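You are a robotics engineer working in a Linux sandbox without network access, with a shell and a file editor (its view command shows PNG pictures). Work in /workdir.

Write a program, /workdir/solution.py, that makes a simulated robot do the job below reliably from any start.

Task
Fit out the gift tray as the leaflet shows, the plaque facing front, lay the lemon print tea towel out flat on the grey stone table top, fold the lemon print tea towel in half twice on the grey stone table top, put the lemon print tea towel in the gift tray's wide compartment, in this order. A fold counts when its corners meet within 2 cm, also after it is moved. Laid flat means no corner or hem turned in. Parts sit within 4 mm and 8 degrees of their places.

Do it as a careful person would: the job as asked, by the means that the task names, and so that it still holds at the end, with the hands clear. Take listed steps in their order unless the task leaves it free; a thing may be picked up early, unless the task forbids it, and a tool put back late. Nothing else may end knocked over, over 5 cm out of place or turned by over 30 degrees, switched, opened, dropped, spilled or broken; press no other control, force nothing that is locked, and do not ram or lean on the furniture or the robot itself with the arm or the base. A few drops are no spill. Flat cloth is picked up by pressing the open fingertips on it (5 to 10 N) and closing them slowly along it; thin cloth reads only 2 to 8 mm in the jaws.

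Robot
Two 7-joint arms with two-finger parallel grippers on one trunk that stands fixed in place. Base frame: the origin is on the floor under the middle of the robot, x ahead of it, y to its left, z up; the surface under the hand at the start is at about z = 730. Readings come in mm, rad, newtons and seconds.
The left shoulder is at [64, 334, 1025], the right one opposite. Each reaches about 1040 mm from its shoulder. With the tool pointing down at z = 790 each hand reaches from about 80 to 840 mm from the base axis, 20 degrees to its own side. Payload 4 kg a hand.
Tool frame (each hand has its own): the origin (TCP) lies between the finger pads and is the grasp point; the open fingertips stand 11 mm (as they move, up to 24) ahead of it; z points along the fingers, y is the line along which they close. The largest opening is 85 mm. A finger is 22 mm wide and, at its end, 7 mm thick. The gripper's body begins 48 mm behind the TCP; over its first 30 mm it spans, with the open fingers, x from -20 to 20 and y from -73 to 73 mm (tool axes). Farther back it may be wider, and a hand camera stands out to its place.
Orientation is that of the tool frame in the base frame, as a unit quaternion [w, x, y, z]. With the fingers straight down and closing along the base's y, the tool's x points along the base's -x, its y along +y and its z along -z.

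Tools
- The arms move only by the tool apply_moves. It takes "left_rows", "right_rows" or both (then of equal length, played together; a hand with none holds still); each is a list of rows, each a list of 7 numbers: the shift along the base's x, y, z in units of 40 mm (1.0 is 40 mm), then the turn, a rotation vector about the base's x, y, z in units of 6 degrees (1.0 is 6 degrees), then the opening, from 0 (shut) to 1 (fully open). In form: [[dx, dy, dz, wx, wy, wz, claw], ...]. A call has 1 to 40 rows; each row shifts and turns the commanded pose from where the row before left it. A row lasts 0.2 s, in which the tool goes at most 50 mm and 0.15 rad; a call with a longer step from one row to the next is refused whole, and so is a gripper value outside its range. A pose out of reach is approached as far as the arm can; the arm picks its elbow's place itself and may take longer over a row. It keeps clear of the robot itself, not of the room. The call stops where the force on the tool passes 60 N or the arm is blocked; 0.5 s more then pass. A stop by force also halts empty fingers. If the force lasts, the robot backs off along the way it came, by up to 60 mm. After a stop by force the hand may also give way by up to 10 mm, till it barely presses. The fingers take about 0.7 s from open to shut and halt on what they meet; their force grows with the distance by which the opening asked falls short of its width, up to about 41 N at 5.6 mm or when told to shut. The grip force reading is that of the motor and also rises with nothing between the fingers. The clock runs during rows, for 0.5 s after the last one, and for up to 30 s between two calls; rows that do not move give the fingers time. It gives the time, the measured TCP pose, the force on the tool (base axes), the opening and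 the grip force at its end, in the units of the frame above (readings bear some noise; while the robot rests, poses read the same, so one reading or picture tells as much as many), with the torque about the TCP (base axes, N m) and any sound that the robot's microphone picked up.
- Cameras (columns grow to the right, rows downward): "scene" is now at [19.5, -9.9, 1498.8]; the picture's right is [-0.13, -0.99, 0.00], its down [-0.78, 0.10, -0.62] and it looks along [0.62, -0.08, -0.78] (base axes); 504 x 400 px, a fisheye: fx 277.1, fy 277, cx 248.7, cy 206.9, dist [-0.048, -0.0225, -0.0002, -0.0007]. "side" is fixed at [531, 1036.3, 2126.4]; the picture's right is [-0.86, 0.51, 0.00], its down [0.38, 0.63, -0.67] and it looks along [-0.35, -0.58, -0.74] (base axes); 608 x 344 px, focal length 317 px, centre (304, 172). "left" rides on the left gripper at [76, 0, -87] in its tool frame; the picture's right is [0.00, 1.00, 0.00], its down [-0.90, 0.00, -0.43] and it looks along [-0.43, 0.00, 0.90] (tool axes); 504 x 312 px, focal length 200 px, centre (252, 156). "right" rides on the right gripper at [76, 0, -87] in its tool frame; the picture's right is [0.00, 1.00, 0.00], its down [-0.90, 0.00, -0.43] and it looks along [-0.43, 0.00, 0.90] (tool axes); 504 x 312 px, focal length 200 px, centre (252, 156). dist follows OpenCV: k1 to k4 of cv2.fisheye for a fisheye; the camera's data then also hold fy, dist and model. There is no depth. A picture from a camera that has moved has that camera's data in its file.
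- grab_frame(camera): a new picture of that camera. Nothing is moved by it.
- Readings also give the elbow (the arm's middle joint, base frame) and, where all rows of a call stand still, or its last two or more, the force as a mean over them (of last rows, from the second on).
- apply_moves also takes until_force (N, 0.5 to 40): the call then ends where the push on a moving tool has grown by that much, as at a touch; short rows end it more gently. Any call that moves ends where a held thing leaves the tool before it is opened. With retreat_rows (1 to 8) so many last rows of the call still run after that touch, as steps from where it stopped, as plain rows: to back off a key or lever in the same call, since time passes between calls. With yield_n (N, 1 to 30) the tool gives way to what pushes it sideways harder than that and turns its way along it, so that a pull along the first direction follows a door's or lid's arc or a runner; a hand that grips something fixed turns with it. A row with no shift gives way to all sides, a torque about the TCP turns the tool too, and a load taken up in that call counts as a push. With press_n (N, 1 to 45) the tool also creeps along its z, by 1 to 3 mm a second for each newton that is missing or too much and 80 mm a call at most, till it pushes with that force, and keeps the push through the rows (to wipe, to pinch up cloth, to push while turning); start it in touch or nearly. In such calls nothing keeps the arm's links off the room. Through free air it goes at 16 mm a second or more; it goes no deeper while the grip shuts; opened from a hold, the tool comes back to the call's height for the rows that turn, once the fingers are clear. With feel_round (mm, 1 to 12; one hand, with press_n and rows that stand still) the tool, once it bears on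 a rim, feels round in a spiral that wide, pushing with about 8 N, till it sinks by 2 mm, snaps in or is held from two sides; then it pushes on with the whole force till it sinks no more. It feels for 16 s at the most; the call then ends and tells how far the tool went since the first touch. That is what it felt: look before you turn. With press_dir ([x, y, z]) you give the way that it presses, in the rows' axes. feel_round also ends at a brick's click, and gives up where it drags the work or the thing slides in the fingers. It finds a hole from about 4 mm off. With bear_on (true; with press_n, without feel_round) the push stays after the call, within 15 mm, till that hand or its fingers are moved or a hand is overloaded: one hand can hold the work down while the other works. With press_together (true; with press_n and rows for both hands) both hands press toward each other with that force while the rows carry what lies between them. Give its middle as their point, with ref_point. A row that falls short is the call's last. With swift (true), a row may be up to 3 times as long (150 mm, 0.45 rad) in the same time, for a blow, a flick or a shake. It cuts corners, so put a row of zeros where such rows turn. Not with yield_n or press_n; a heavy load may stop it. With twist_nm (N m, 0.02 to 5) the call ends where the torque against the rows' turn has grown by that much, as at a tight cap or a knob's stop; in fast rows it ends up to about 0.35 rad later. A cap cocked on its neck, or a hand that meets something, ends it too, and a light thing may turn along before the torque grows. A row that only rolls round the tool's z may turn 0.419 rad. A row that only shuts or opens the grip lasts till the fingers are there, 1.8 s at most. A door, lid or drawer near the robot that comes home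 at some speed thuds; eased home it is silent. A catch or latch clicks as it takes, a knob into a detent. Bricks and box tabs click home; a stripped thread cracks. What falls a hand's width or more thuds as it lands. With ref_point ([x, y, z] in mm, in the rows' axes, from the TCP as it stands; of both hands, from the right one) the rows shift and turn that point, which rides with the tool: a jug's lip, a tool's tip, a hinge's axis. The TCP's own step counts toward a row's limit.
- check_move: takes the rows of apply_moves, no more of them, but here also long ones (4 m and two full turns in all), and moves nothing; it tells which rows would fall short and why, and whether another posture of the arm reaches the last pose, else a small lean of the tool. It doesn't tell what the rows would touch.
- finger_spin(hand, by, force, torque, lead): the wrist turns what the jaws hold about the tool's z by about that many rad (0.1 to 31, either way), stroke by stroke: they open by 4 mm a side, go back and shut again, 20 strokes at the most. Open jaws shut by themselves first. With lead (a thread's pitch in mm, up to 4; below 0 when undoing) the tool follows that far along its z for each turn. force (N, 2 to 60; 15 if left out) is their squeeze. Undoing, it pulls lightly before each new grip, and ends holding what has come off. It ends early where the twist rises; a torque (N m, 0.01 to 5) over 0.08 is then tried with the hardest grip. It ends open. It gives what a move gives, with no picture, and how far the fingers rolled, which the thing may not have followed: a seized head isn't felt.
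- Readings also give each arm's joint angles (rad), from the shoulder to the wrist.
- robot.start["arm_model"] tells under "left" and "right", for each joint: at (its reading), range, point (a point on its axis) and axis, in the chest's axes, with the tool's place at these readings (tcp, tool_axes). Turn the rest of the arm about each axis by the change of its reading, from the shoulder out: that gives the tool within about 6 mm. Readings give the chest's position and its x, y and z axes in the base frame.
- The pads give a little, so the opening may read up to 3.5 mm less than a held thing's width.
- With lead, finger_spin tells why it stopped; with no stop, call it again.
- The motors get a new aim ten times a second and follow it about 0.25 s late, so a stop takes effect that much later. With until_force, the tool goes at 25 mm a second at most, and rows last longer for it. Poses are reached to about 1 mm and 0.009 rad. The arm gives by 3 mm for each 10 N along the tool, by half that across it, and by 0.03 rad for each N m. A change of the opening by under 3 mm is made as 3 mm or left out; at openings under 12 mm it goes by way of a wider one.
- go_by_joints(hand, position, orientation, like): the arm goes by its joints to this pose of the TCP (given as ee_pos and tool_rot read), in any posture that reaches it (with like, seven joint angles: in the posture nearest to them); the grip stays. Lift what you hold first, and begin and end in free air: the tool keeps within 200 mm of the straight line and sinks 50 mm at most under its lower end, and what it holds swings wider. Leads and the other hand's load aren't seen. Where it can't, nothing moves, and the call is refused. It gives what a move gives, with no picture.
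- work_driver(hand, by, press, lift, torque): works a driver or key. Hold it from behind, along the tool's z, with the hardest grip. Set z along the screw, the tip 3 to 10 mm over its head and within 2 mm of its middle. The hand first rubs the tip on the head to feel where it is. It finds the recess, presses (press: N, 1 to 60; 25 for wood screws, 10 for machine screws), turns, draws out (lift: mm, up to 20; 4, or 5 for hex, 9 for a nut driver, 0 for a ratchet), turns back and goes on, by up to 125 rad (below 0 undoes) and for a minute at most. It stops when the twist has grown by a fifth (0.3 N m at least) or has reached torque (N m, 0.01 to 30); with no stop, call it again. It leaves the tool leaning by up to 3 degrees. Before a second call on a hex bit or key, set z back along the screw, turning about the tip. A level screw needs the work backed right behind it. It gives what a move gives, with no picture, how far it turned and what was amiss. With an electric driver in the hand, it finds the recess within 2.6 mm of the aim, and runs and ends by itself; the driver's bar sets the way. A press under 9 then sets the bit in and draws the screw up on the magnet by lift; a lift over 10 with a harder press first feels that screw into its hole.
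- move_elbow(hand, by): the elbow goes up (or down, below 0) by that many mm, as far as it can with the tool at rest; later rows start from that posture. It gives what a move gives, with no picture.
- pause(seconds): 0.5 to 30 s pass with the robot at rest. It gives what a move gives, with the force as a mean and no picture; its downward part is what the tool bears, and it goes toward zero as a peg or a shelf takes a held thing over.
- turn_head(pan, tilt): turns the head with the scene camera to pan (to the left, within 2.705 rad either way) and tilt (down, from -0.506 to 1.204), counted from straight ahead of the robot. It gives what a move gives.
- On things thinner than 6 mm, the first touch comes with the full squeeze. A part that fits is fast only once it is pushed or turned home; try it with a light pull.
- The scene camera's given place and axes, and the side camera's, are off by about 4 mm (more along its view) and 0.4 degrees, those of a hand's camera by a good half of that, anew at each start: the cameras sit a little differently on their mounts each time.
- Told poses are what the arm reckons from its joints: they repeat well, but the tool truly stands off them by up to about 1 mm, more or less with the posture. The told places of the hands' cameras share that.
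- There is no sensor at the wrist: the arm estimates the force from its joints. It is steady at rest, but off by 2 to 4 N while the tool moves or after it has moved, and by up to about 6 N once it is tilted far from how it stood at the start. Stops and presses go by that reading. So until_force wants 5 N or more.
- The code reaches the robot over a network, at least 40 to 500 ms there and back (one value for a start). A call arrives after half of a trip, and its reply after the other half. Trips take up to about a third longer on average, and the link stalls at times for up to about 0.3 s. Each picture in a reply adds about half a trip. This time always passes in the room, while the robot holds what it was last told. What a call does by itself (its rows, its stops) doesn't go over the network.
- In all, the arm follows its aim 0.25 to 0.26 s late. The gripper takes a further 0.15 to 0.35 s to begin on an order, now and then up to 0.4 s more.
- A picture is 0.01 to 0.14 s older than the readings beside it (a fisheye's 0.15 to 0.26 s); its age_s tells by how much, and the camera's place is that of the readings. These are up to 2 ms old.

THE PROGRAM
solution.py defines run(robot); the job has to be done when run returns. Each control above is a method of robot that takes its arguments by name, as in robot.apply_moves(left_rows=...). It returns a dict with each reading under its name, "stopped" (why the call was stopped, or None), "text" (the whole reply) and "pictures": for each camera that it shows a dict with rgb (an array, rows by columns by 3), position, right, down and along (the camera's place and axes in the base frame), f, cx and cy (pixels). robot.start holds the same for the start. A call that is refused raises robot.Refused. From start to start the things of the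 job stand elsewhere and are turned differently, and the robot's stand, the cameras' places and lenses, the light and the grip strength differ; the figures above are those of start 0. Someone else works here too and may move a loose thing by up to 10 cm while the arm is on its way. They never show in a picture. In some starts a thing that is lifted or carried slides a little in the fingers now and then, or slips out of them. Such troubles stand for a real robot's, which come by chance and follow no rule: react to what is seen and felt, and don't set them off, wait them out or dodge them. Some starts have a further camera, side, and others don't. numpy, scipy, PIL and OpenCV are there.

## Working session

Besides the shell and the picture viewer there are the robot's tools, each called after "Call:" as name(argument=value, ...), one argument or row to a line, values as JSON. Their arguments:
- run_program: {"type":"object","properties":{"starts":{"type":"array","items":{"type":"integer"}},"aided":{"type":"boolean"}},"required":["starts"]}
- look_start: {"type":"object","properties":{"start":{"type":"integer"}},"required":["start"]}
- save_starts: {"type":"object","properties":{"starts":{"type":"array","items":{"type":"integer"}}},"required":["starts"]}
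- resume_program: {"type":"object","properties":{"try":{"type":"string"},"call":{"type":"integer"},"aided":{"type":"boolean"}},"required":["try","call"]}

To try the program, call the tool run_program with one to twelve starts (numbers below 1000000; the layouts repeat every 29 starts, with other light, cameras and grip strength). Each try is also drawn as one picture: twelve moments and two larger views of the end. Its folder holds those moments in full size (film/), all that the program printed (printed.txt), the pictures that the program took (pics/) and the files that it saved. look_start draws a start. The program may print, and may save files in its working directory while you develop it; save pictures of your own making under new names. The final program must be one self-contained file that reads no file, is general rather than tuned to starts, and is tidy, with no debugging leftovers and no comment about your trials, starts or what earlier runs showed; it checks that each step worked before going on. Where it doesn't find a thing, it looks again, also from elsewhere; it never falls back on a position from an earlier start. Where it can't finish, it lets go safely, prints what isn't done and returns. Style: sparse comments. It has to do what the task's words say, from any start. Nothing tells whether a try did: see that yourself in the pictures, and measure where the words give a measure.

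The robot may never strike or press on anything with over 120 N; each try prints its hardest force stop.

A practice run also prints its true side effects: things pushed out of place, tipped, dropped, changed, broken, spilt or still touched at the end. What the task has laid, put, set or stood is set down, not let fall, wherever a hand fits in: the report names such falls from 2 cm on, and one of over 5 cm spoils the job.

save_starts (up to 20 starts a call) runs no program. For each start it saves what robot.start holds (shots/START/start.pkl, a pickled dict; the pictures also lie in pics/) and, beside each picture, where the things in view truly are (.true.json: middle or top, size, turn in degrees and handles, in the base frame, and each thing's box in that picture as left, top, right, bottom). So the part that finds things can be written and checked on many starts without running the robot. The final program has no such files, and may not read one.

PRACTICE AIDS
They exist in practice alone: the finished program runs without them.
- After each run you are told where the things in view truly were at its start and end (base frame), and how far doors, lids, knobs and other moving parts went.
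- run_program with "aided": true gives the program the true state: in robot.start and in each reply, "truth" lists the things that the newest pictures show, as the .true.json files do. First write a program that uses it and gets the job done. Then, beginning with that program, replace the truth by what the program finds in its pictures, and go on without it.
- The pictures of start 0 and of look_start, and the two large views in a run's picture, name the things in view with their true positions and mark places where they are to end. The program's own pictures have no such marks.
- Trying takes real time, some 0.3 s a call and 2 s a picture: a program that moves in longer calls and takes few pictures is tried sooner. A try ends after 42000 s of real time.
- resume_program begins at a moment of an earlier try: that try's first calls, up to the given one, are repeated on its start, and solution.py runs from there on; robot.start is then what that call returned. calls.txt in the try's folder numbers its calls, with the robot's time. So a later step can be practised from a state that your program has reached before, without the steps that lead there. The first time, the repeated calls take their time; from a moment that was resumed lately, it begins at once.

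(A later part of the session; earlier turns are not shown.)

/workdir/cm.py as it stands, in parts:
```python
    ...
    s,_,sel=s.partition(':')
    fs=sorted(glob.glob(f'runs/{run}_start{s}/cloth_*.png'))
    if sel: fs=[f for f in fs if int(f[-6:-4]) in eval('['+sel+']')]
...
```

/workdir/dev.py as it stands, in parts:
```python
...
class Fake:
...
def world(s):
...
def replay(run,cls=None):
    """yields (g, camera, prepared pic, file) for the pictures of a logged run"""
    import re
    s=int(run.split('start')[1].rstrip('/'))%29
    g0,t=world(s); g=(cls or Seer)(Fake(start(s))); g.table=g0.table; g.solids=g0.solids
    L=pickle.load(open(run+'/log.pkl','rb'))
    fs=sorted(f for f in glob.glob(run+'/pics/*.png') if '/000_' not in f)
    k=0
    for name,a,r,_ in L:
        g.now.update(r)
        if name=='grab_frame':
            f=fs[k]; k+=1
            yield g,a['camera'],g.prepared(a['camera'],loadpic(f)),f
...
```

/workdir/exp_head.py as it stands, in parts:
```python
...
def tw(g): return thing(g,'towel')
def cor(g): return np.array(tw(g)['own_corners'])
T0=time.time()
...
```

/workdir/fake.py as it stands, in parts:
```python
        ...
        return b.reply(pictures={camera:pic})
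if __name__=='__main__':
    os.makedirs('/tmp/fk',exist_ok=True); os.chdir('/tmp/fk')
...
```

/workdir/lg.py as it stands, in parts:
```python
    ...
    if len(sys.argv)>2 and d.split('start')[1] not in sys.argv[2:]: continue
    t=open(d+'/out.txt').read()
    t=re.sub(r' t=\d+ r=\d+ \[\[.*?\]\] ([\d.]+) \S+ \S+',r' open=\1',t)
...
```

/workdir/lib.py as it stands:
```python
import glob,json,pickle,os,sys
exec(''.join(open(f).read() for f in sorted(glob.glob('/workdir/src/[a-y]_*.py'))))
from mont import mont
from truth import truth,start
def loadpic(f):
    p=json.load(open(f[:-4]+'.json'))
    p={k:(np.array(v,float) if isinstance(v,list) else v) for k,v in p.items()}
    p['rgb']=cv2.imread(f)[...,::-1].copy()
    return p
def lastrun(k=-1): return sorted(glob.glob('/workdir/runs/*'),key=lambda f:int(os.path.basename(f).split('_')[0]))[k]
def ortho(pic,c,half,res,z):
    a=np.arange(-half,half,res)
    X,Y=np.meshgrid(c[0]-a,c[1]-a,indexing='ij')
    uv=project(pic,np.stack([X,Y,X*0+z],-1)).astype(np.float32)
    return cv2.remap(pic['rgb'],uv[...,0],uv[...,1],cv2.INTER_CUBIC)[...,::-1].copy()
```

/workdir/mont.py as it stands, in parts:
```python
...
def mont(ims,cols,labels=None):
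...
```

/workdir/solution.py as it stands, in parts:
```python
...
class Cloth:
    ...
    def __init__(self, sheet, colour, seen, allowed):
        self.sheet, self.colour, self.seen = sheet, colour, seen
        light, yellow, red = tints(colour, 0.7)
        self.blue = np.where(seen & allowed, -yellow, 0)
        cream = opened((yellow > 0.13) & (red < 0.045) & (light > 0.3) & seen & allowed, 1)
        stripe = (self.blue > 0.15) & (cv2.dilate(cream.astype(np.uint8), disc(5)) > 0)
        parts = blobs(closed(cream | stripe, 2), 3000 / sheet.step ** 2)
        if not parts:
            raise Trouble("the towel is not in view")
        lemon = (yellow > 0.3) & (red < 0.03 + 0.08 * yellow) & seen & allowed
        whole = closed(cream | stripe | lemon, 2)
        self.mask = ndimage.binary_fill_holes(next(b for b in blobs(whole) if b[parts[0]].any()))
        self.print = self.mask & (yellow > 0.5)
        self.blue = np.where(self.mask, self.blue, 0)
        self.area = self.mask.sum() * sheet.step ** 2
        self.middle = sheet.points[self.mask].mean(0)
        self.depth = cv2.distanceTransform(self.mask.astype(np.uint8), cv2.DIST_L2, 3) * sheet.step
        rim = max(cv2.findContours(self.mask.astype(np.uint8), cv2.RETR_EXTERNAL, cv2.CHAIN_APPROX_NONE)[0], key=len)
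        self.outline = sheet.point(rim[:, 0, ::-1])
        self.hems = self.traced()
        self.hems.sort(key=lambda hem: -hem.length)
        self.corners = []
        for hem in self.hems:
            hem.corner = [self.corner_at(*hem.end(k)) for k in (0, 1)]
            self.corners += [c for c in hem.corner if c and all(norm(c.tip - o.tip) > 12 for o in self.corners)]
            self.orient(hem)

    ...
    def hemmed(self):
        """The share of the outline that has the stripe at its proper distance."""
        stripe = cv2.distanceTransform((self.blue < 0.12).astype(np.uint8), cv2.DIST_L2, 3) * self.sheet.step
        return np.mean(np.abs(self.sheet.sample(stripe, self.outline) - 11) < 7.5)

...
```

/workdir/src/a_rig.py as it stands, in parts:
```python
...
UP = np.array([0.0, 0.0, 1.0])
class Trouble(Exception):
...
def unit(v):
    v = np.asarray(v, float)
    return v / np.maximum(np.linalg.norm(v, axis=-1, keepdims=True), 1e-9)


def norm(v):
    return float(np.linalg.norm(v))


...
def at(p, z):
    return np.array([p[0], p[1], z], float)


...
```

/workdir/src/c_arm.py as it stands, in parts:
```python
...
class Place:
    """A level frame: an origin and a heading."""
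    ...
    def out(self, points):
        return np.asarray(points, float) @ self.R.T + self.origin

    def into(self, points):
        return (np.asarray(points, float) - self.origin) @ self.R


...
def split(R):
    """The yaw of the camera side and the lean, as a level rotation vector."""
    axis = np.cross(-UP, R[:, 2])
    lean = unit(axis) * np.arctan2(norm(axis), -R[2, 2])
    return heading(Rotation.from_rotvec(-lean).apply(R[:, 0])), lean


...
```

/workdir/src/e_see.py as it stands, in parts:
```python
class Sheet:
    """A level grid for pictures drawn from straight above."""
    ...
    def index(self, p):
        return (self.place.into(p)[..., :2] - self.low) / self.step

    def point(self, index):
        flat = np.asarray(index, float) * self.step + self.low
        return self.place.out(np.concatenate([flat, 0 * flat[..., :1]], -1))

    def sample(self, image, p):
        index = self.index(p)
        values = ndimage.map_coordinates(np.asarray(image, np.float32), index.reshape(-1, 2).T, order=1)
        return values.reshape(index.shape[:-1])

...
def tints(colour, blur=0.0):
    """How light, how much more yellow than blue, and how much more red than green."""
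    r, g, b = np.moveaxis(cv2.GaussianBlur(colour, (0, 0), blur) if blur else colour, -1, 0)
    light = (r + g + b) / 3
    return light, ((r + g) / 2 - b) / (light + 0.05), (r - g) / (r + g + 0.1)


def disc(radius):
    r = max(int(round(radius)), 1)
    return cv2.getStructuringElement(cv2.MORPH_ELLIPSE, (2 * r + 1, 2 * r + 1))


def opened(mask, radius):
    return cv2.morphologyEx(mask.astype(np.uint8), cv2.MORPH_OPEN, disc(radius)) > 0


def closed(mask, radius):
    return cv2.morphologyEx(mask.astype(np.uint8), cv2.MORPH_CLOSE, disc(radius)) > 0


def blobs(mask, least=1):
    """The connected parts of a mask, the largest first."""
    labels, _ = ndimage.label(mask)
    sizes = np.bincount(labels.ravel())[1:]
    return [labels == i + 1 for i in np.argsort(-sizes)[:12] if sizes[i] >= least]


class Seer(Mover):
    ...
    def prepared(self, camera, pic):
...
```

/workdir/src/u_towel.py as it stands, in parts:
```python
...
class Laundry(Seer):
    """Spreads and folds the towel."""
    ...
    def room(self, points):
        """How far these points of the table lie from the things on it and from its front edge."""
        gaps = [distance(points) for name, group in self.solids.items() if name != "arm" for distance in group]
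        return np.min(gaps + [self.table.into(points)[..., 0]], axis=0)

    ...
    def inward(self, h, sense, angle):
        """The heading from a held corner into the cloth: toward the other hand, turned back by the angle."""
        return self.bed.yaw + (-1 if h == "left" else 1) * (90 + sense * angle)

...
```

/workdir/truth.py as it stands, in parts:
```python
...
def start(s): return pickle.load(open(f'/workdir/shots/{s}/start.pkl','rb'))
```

View /workdir/v/a.png

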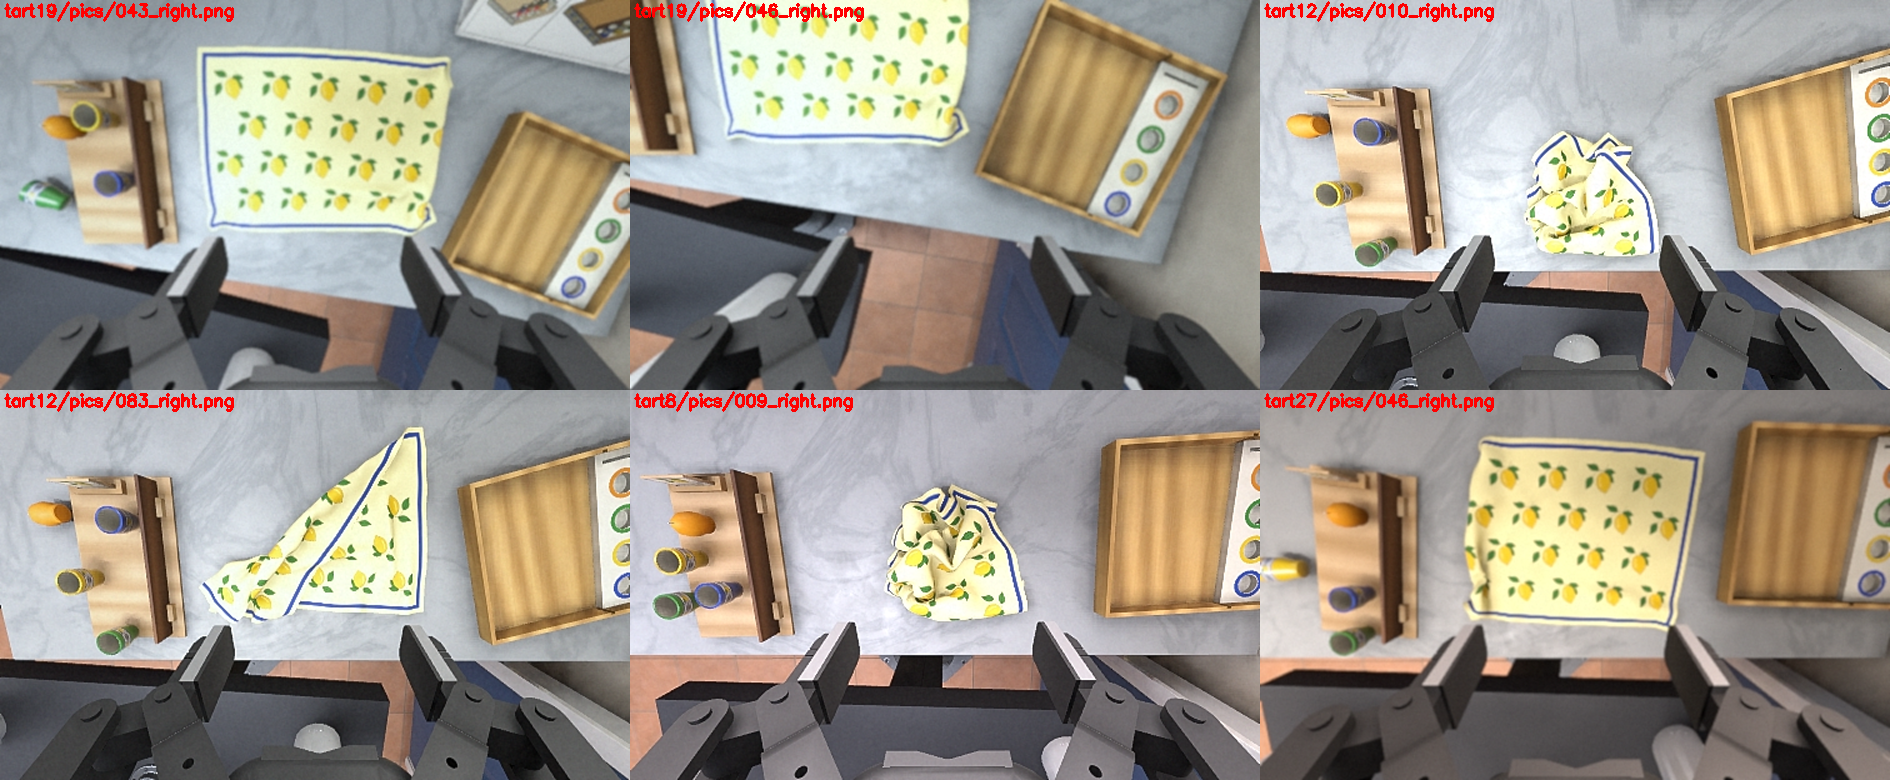

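```bash
cd /workdir; mkdir -p old; cp src/t_cloth.py old/t_cloth_v2.py; cp src/u_towel.py old/u_towel_v2.py
cat > src/t_cloth.py <<'E'


LONG, SHORT = 450.0, 320.0
HEM = 13.0
STITCH = 3.0


def left_of(d):
    return np.cross(UP, d)


def unburnt(pic):
    """The picture with what is too bright for the camera counted as very bright."""
    colour = pic["colour"].copy()
    burnt = pic["rgb"][..., :2].min(-1) >= 249
    colour[burnt] *= np.maximum(1.35 / colour[burnt, :1], 1)
    return dict(pic, colour=colour)


def near(mask, pixels_off):
    return cv2.distanceTransform((~mask).astype(np.uint8), cv2.DIST_L2, 5) <= pixels_off


def outline_of(sheet, mask):
    """Evenly spaced points round a mask, with the mask to their left."""
    rim = max(cv2.findContours(mask.astype(np.uint8), cv2.RETR_EXTERNAL, cv2.CHAIN_APPROX_NONE)[0], key=len)
    line = sheet.point(ndimage.gaussian_filter1d(rim[:, 0, ::-1].astype(float), 1.5, axis=0, mode="wrap"))
    if np.cross(line, np.roll(line, -1, 0))[:, 2].sum() < 0:
        line = line[::-1]
    line = np.vstack([line, line[:1]])
    arc = np.r_[0, np.cumsum(np.linalg.norm(np.diff(line, axis=0), axis=1))]
    return np.stack([np.interp(np.arange(0, arc[-1], STITCH), arc, line[:, i]) for i in range(3)], 1)


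class Nook:
    """A point of the outline with the ways onward and back from it; true for a corner of the towel itself."""

    def __init__(self, index, tip, onward, back, true):
        self.index, self.tip, self.onward, self.back, self.true = index, tip, onward, back, true
        self.inward = unit(onward + back + 0.2 * left_of(onward - back))


class Side:
    """A stretch of hem on the outline, with the cloth to its left."""

    def __init__(self, first, last, length):
        self.first, self.last, self.length = first, last, length
        self.corners = first.true + last.true
        self.short = length < SHORT + 25 and self.corners == 2


class Cloth:
    """The towel as it shows from above: its outline, where that is a hem with its blue stripe, and its corners."""

    def __init__(self, sheet, colour, seen, allowed):
        self.sheet, self.colour, self.seen = sheet, colour, seen
        light, yellow, red = tints(colour, 0.7)
        usable, step = seen & allowed, sheet.step
        cream = opened((yellow > 0.13) & (red < 0.045) & (light > 0.3) & usable, 1)
        lemon = (yellow > 0.45) & (red < 0.03 + 0.08 * yellow) & usable
        bright = (light > 1.17) & usable
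        self.stripe = (yellow < -0.16) & usable & near(cream | bright, 7 / step)
        glare = bright & (near(self.stripe, 11 / step) | near(opened(lemon, 1), 24 / step))
        parts = [b for b in blobs(closed(cream | self.stripe | lemon | glare, 2)) if (b & lemon).sum() > 300 / step ** 2]
        if not parts:
            raise Trouble("the towel is not in view")
        self.mask = opened(ndimage.binary_fill_holes(parts[0]), 2)
        self.stripe &= self.mask
        self.area = self.mask.sum() * step ** 2
        self.middle = sheet.points[self.mask].mean(0)
        self.depth = cv2.distanceTransform(self.mask.astype(np.uint8), cv2.DIST_L2, 5) * step
        self.outline = outline_of(sheet, self.mask)
        way = unit(self.shifted(4) - self.shifted(-4))
        inside = self.outline + np.arange(4, 22, 1.5)[:, None, None] * left_of(way)
        striped = sheet.sample(self.stripe, inside).max(0) > 0.4
        self.hemmed = ndimage.uniform_filter1d(striped.astype(float), 11, mode="wrap") > 0.55
        a, b = unit(self.outline - self.shifted(-13)), unit(self.shifted(13) - self.outline)
        self.bend = np.degrees(np.arctan2(np.cross(a, b)[:, 2], (a * b).sum(1)))
        peaks = (self.bend > 52) & (self.bend == ndimage.maximum_filter1d(self.bend, 41, mode="wrap"))
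        self.tips = [self.nook_at(k, True) for k in np.flatnonzero(peaks)]
        self.corners = [nook for nook in self.tips if nook.true]

    def shifted(self, count):
        return np.roll(self.outline, -count, 0)

    def nook_at(self, k, peak=False):
        n, runs = len(self.outline), (np.arange(3, 24), -np.arange(3, 24))
        ways = [unit(self.outline[(k + run[15:]) % n].mean(0) - self.outline[(k + run[:5]) % n].mean(0)) for run in runs]
        true = peak and min(self.hemmed[(k + run) % n].mean() for run in runs) > 0.7
        return Nook(k, self.outline[k], *ways, bool(true))

    def nook(self, score):
        """The tip at the point of the outline that scores highest."""
        k = int(np.argmax(score))
        tip = min(self.tips, key=lambda nook: norm(nook.tip - self.outline[k]), default=None)
        return tip if tip and norm(tip.tip - self.outline[k]) < 25 else self.nook_at(k)

    def sides(self):
        """The hems that run from a corner to the next one, or as far as they show."""
        n, found = len(self.outline), []
        for corner in self.corners:
            for sense in (1, -1):
                ahead = (corner.index + sense * np.arange(8, int(1.05 * LONG / STITCH))) % n
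                ends = ~self.hemmed[ahead] | (self.bend[ahead] < -45) | np.isin(ahead, [t.index for t in self.tips])
                if ends.any():
                    k = ahead[ends.argmax()]
                    end = self.nook(np.arange(n) == k)
                    if sense > 0 or not end.true:
                        pair = (corner, end)[::sense]
                        found.append(Side(*pair, (pair[1].index - pair[0].index) % n * STITCH))
        return [side for side in found if side.length > 220 and norm(side.last.tip - side.first.tip) > 0.8 * side.length]

    def room_for(self, nook, closing, opening, margin=2.0):
        """The point nearest to a tip at which both open fingertips stand on the cloth, or None."""
        grid = np.stack(np.meshgrid(np.arange(-90, 91, 2.0), np.arange(-90, 91, 2.0), [0.0]), -1).reshape(-1, 3)
        feet = np.array([s * (opening / 2 + 6) * closing + t * 9 * left_of(closing) for s in (-1, 1) for t in (-1, 1)])
        depth = self.sheet.sample(self.depth, nook.tip + grid[:, None] + feet).min(1)
        far = np.where(depth > margin, np.linalg.norm(grid, axis=1), np.inf)
        return nook.tip + grid[far.argmin()] if far.min() < np.inf else None

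    def box(self):
        """The least rectangle round the outline: its frame, with y the axis nearer to the base's y, and its size."""
        middle, size, angle = cv2.minAreaRect(self.outline[:, :2].astype(np.float32))
        quarters = int(round(angle / 90))
        return Place(at(middle, self.middle[2]), angle - 90 * quarters), np.roll(size, quarters)

    def blunt(self, corner):
        """How far a corner stays behind the point where its two hems would meet."""
        n = len(self.outline)
        a, b = (self.outline[(corner.index + run) % n].mean(0) for run in (np.arange(8, 24), -np.arange(8, 24)))
        normals = np.array([left_of(corner.onward), left_of(corner.back)])[:, :2]
        meet = np.linalg.lstsq(normals, [normals[0] @ a[:2], normals[1] @ b[:2]], rcond=None)[0]
        return float((corner.tip[:2] - meet) @ corner.inward[:2])

    def lies_flat(self):
        if len(self.corners) != 4 or self.hemmed.mean() < 0.98 or self.area < 0.92 * LONG * SHORT:
            return False
        sides = sorted(norm(a.tip - b.tip) for a, b in zip(self.corners, self.corners[1:] + self.corners[:1]))
        return min(np.divide(sides, [SHORT, SHORT, LONG, LONG])) > 0.92 and max(map(self.blunt, self.corners)) < 10
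E
cat > t2.py <<'E'
"""outline model on the logged surveys; args: run start:sel ..."""
from dev import *
import re
def cloths(run):
    s=int(run.split('start')[1])%29
    g0,t=world(s); g=Laundry(Fake(start(s))); g.table=g0.table; g.solids=g0.solids
    L=pickle.load(open(run+'/log.pkl','rb')); fs=sorted(f for f in glob.glob(run+'/pics/*.png') if '/000_' not in f)
    marks={int(m[1]):m[0] for m in re.findall(r'\nS(\d+)[lr] .*? c=(\d+)',open(run+'/out.txt').read())}
    sheet=Sheet(g.table,(-40,-440),(620,440),1.5); allowed=(g.room(sheet.points+2*UP)>0)|(g.table.into(sheet.points)[...,0]<1)
    k=0; pics=[]
    for i,(name,a,r,_) in enumerate(L):
        g.now.update(r)
        if name=='grab_frame':
            f=fs[k]; k+=1
            if a['camera']!='scene': pics.append(unburnt(g.prepared(a['camera'],loadpic(f))))
        if i+1 in marks:
            tw=[t for t in g.now['truth'] if 'towel' in t['name']]
            yield int(marks[i+1]),(lambda pics=pics:Cloth(sheet,*sheet.draw(pics,4),allowed)),tw[0] if tw else None; pics=[]
def draw(c,extra=()):
    im=np.clip(c.colour*150,0,255).astype(np.uint8)[...,::-1].copy(); im[~c.seen]//=3
    ix=lambda p:tuple(int(v) for v in np.round(c.sheet.index(p)[::-1]))
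    for p,h in zip(c.outline,c.hemmed): cv2.circle(im,ix(p),1,(0,200,0) if h else (255,0,255),-1)
    for s in c.sides(): cv2.line(im,ix(s.first.tip+30*s.first.inward),ix(s.last.tip+30*s.last.inward),(0,0,255) if s.corners==2 else (0,140,255),2)
    for n in c.tips: cv2.circle(im,ix(n.tip),7,(0,0,255) if n.true else (255,255,255),2)
    for p in extra: cv2.drawMarker(im,ix(np.array(p)),(0,0,0),cv2.MARKER_TILTED_CROSS,9,2)
    return im[::-1,::-1]
if __name__=='__main__':
    run,scale,cols=sys.argv[1],float(sys.argv[2]),int(sys.argv[3]); ims=[];lab=[]
    for s in sys.argv[4:]:
        s,_,sel=s.partition(':')
        for n,mk,tw in cloths(f'runs/{run}_start{s}'):
            if sel and n not in eval('['+sel+']'): continue
            c=mk(); im=draw(c,tw['own_corners'] if tw else ())[90:,90:-90]
            ims.append(cv2.resize(im,None,fx=scale,fy=scale,interpolation=cv2.INTER_AREA)); lab.append(f'{s}/{n} {c.area/LONG/SHORT:.2f} '+('FLAT ' if c.lies_flat() else '')+(str([round(c.blunt(k)) for k in c.corners]) if len(c.corners)>2 else ''))
    cv2.imwrite('v/b.png',mont(ims,cols,lab))
E
python t2.py 010 0.6 8 0:1,4,5,7 3:4,5,6,7 4:4,5,6,7 8:4,5,6,7 12:1,4,7,10 14:4,5,6,7 17:4,5,6,7 19:4,5,6,7 27:4,5,6,7 22:4,7,10,15 10:4,11,14 6:1 | grep -v leaflet
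```

```text
(no output)
```

View /workdir/v/b.png

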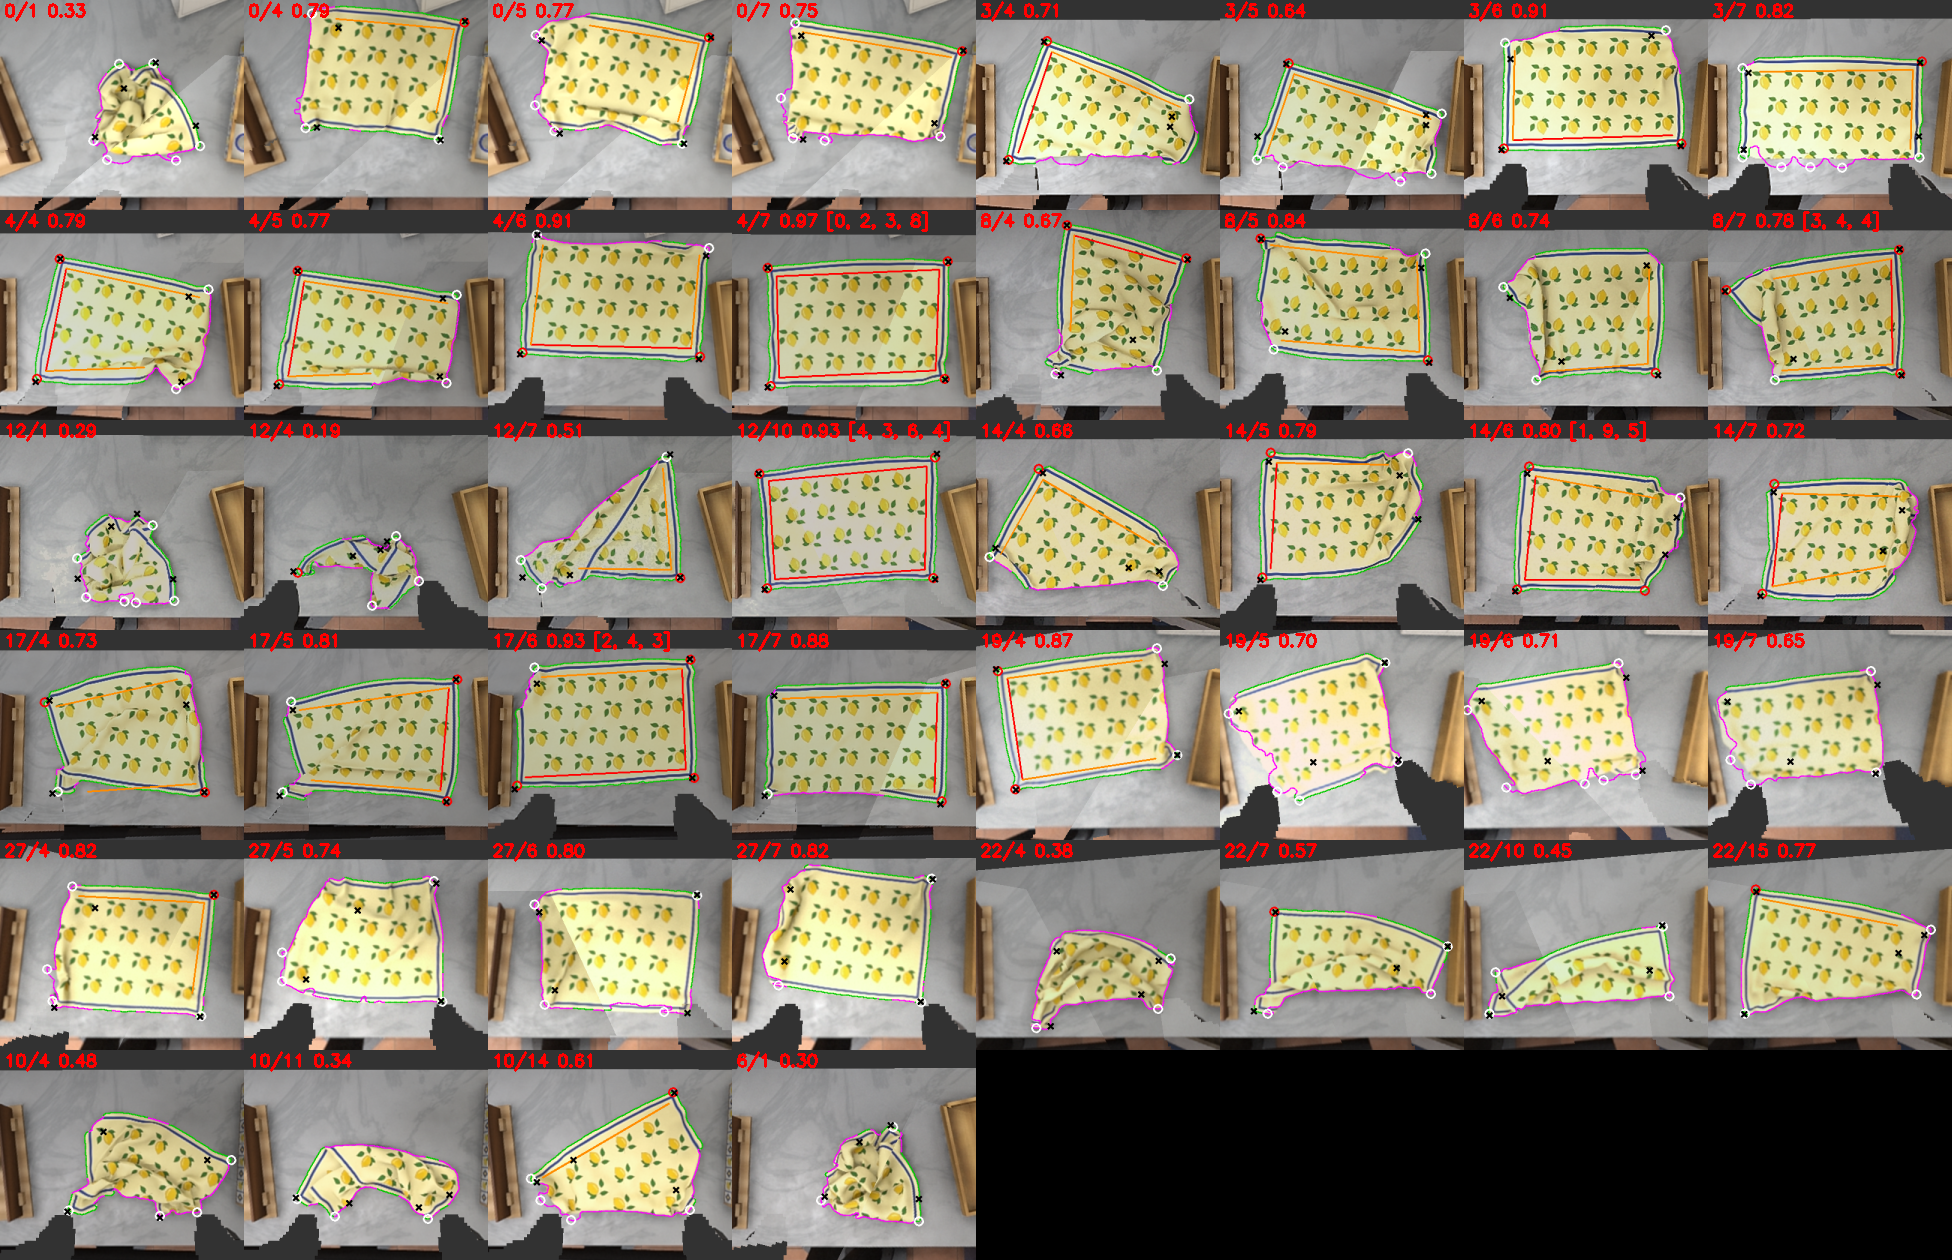

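```bash
cd /workdir; python - <<'E'
s=open('src/t_cloth.py').read()
a=s.index("        light, yellow, red = tints(colour, 0.7)"); b=s.index("        self.area = ")
s=s[:a]+'''        self.mask, self.stripe = cloth_mask(colour, seen & allowed, sheet.step)
'''+s[b:]
s=s.replace("self.mask.sum() * step ** 2","self.mask.sum() * sheet.step ** 2").replace("cv2.DIST_L2, 5) * step\n","cv2.DIST_L2, 5) * sheet.step\n")
s=s.replace('''def outline_of(''','''def cloth_mask(colour, usable, step):
    """The towel and its stripe. Where glare takes the cream away, cloth is what is lighter than the table nearby."""
    light, yellow, red = tints(colour, 0.7)
    cream = opened((yellow > 0.13) & (red < 0.045) & (light > 0.3) & usable, 1)
    lemon = opened((yellow > 0.45) & (red < 0.03 + 0.08 * yellow) & usable, 1)
    bare = (usable & ~near(cream | (yellow < -0.16), 35 / step) & (light > 0.6)).astype(np.float32)
    ground = cv2.GaussianBlur(colour[..., 0] * bare, (0, 0), 25 / step) + 1e-4
    ground /= cv2.GaussianBlur(bare, (0, 0), 25 / step) + 1e-4
    bright = (colour[..., 0] > 1.13 * np.maximum(ground, 1)) & usable
    around = cv2.morphologyEx(colour[..., 0], cv2.MORPH_CLOSE, disc(9 / step))
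    stripe = (yellow < 0.03) & (colour[..., 0] < 0.72 * around) & closed(cream | bright, 9 / step)
    stripe |= (yellow < -0.2) & usable & near(cream | bright, 7 / step)
    glare = bright & (near(stripe, 11 / step) | near(lemon, 24 / step))
    parts = [b for b in blobs(closed(cream | stripe | lemon | glare, 2)) if (b & lemon).sum() > 300 / step ** 2]
    if not parts:
        raise Trouble("the towel is not in view")
    mask = opened(ndimage.binary_fill_holes(parts[0]), 2)
    return mask, stripe & mask


def outline_of(''')
s=s.replace("np.arange(4, 22, 1.5)","np.arange(5, 22, 1.5)").replace("[SHORT, SHORT, LONG, LONG])) > 0.92","[SHORT, SHORT, LONG, LONG])) > 0.9")
open('src/t_cloth.py','w').write(s)
E
python t2.py 010 0.6 8 0:5,7 3:5,7 4:7 12:1,7,10 19:4,5,6,7 27:4,5,6,7 22:4,7,10,15 19:2,3 27:2,3  | grep -v leaflet
```

```text
(no output)
```

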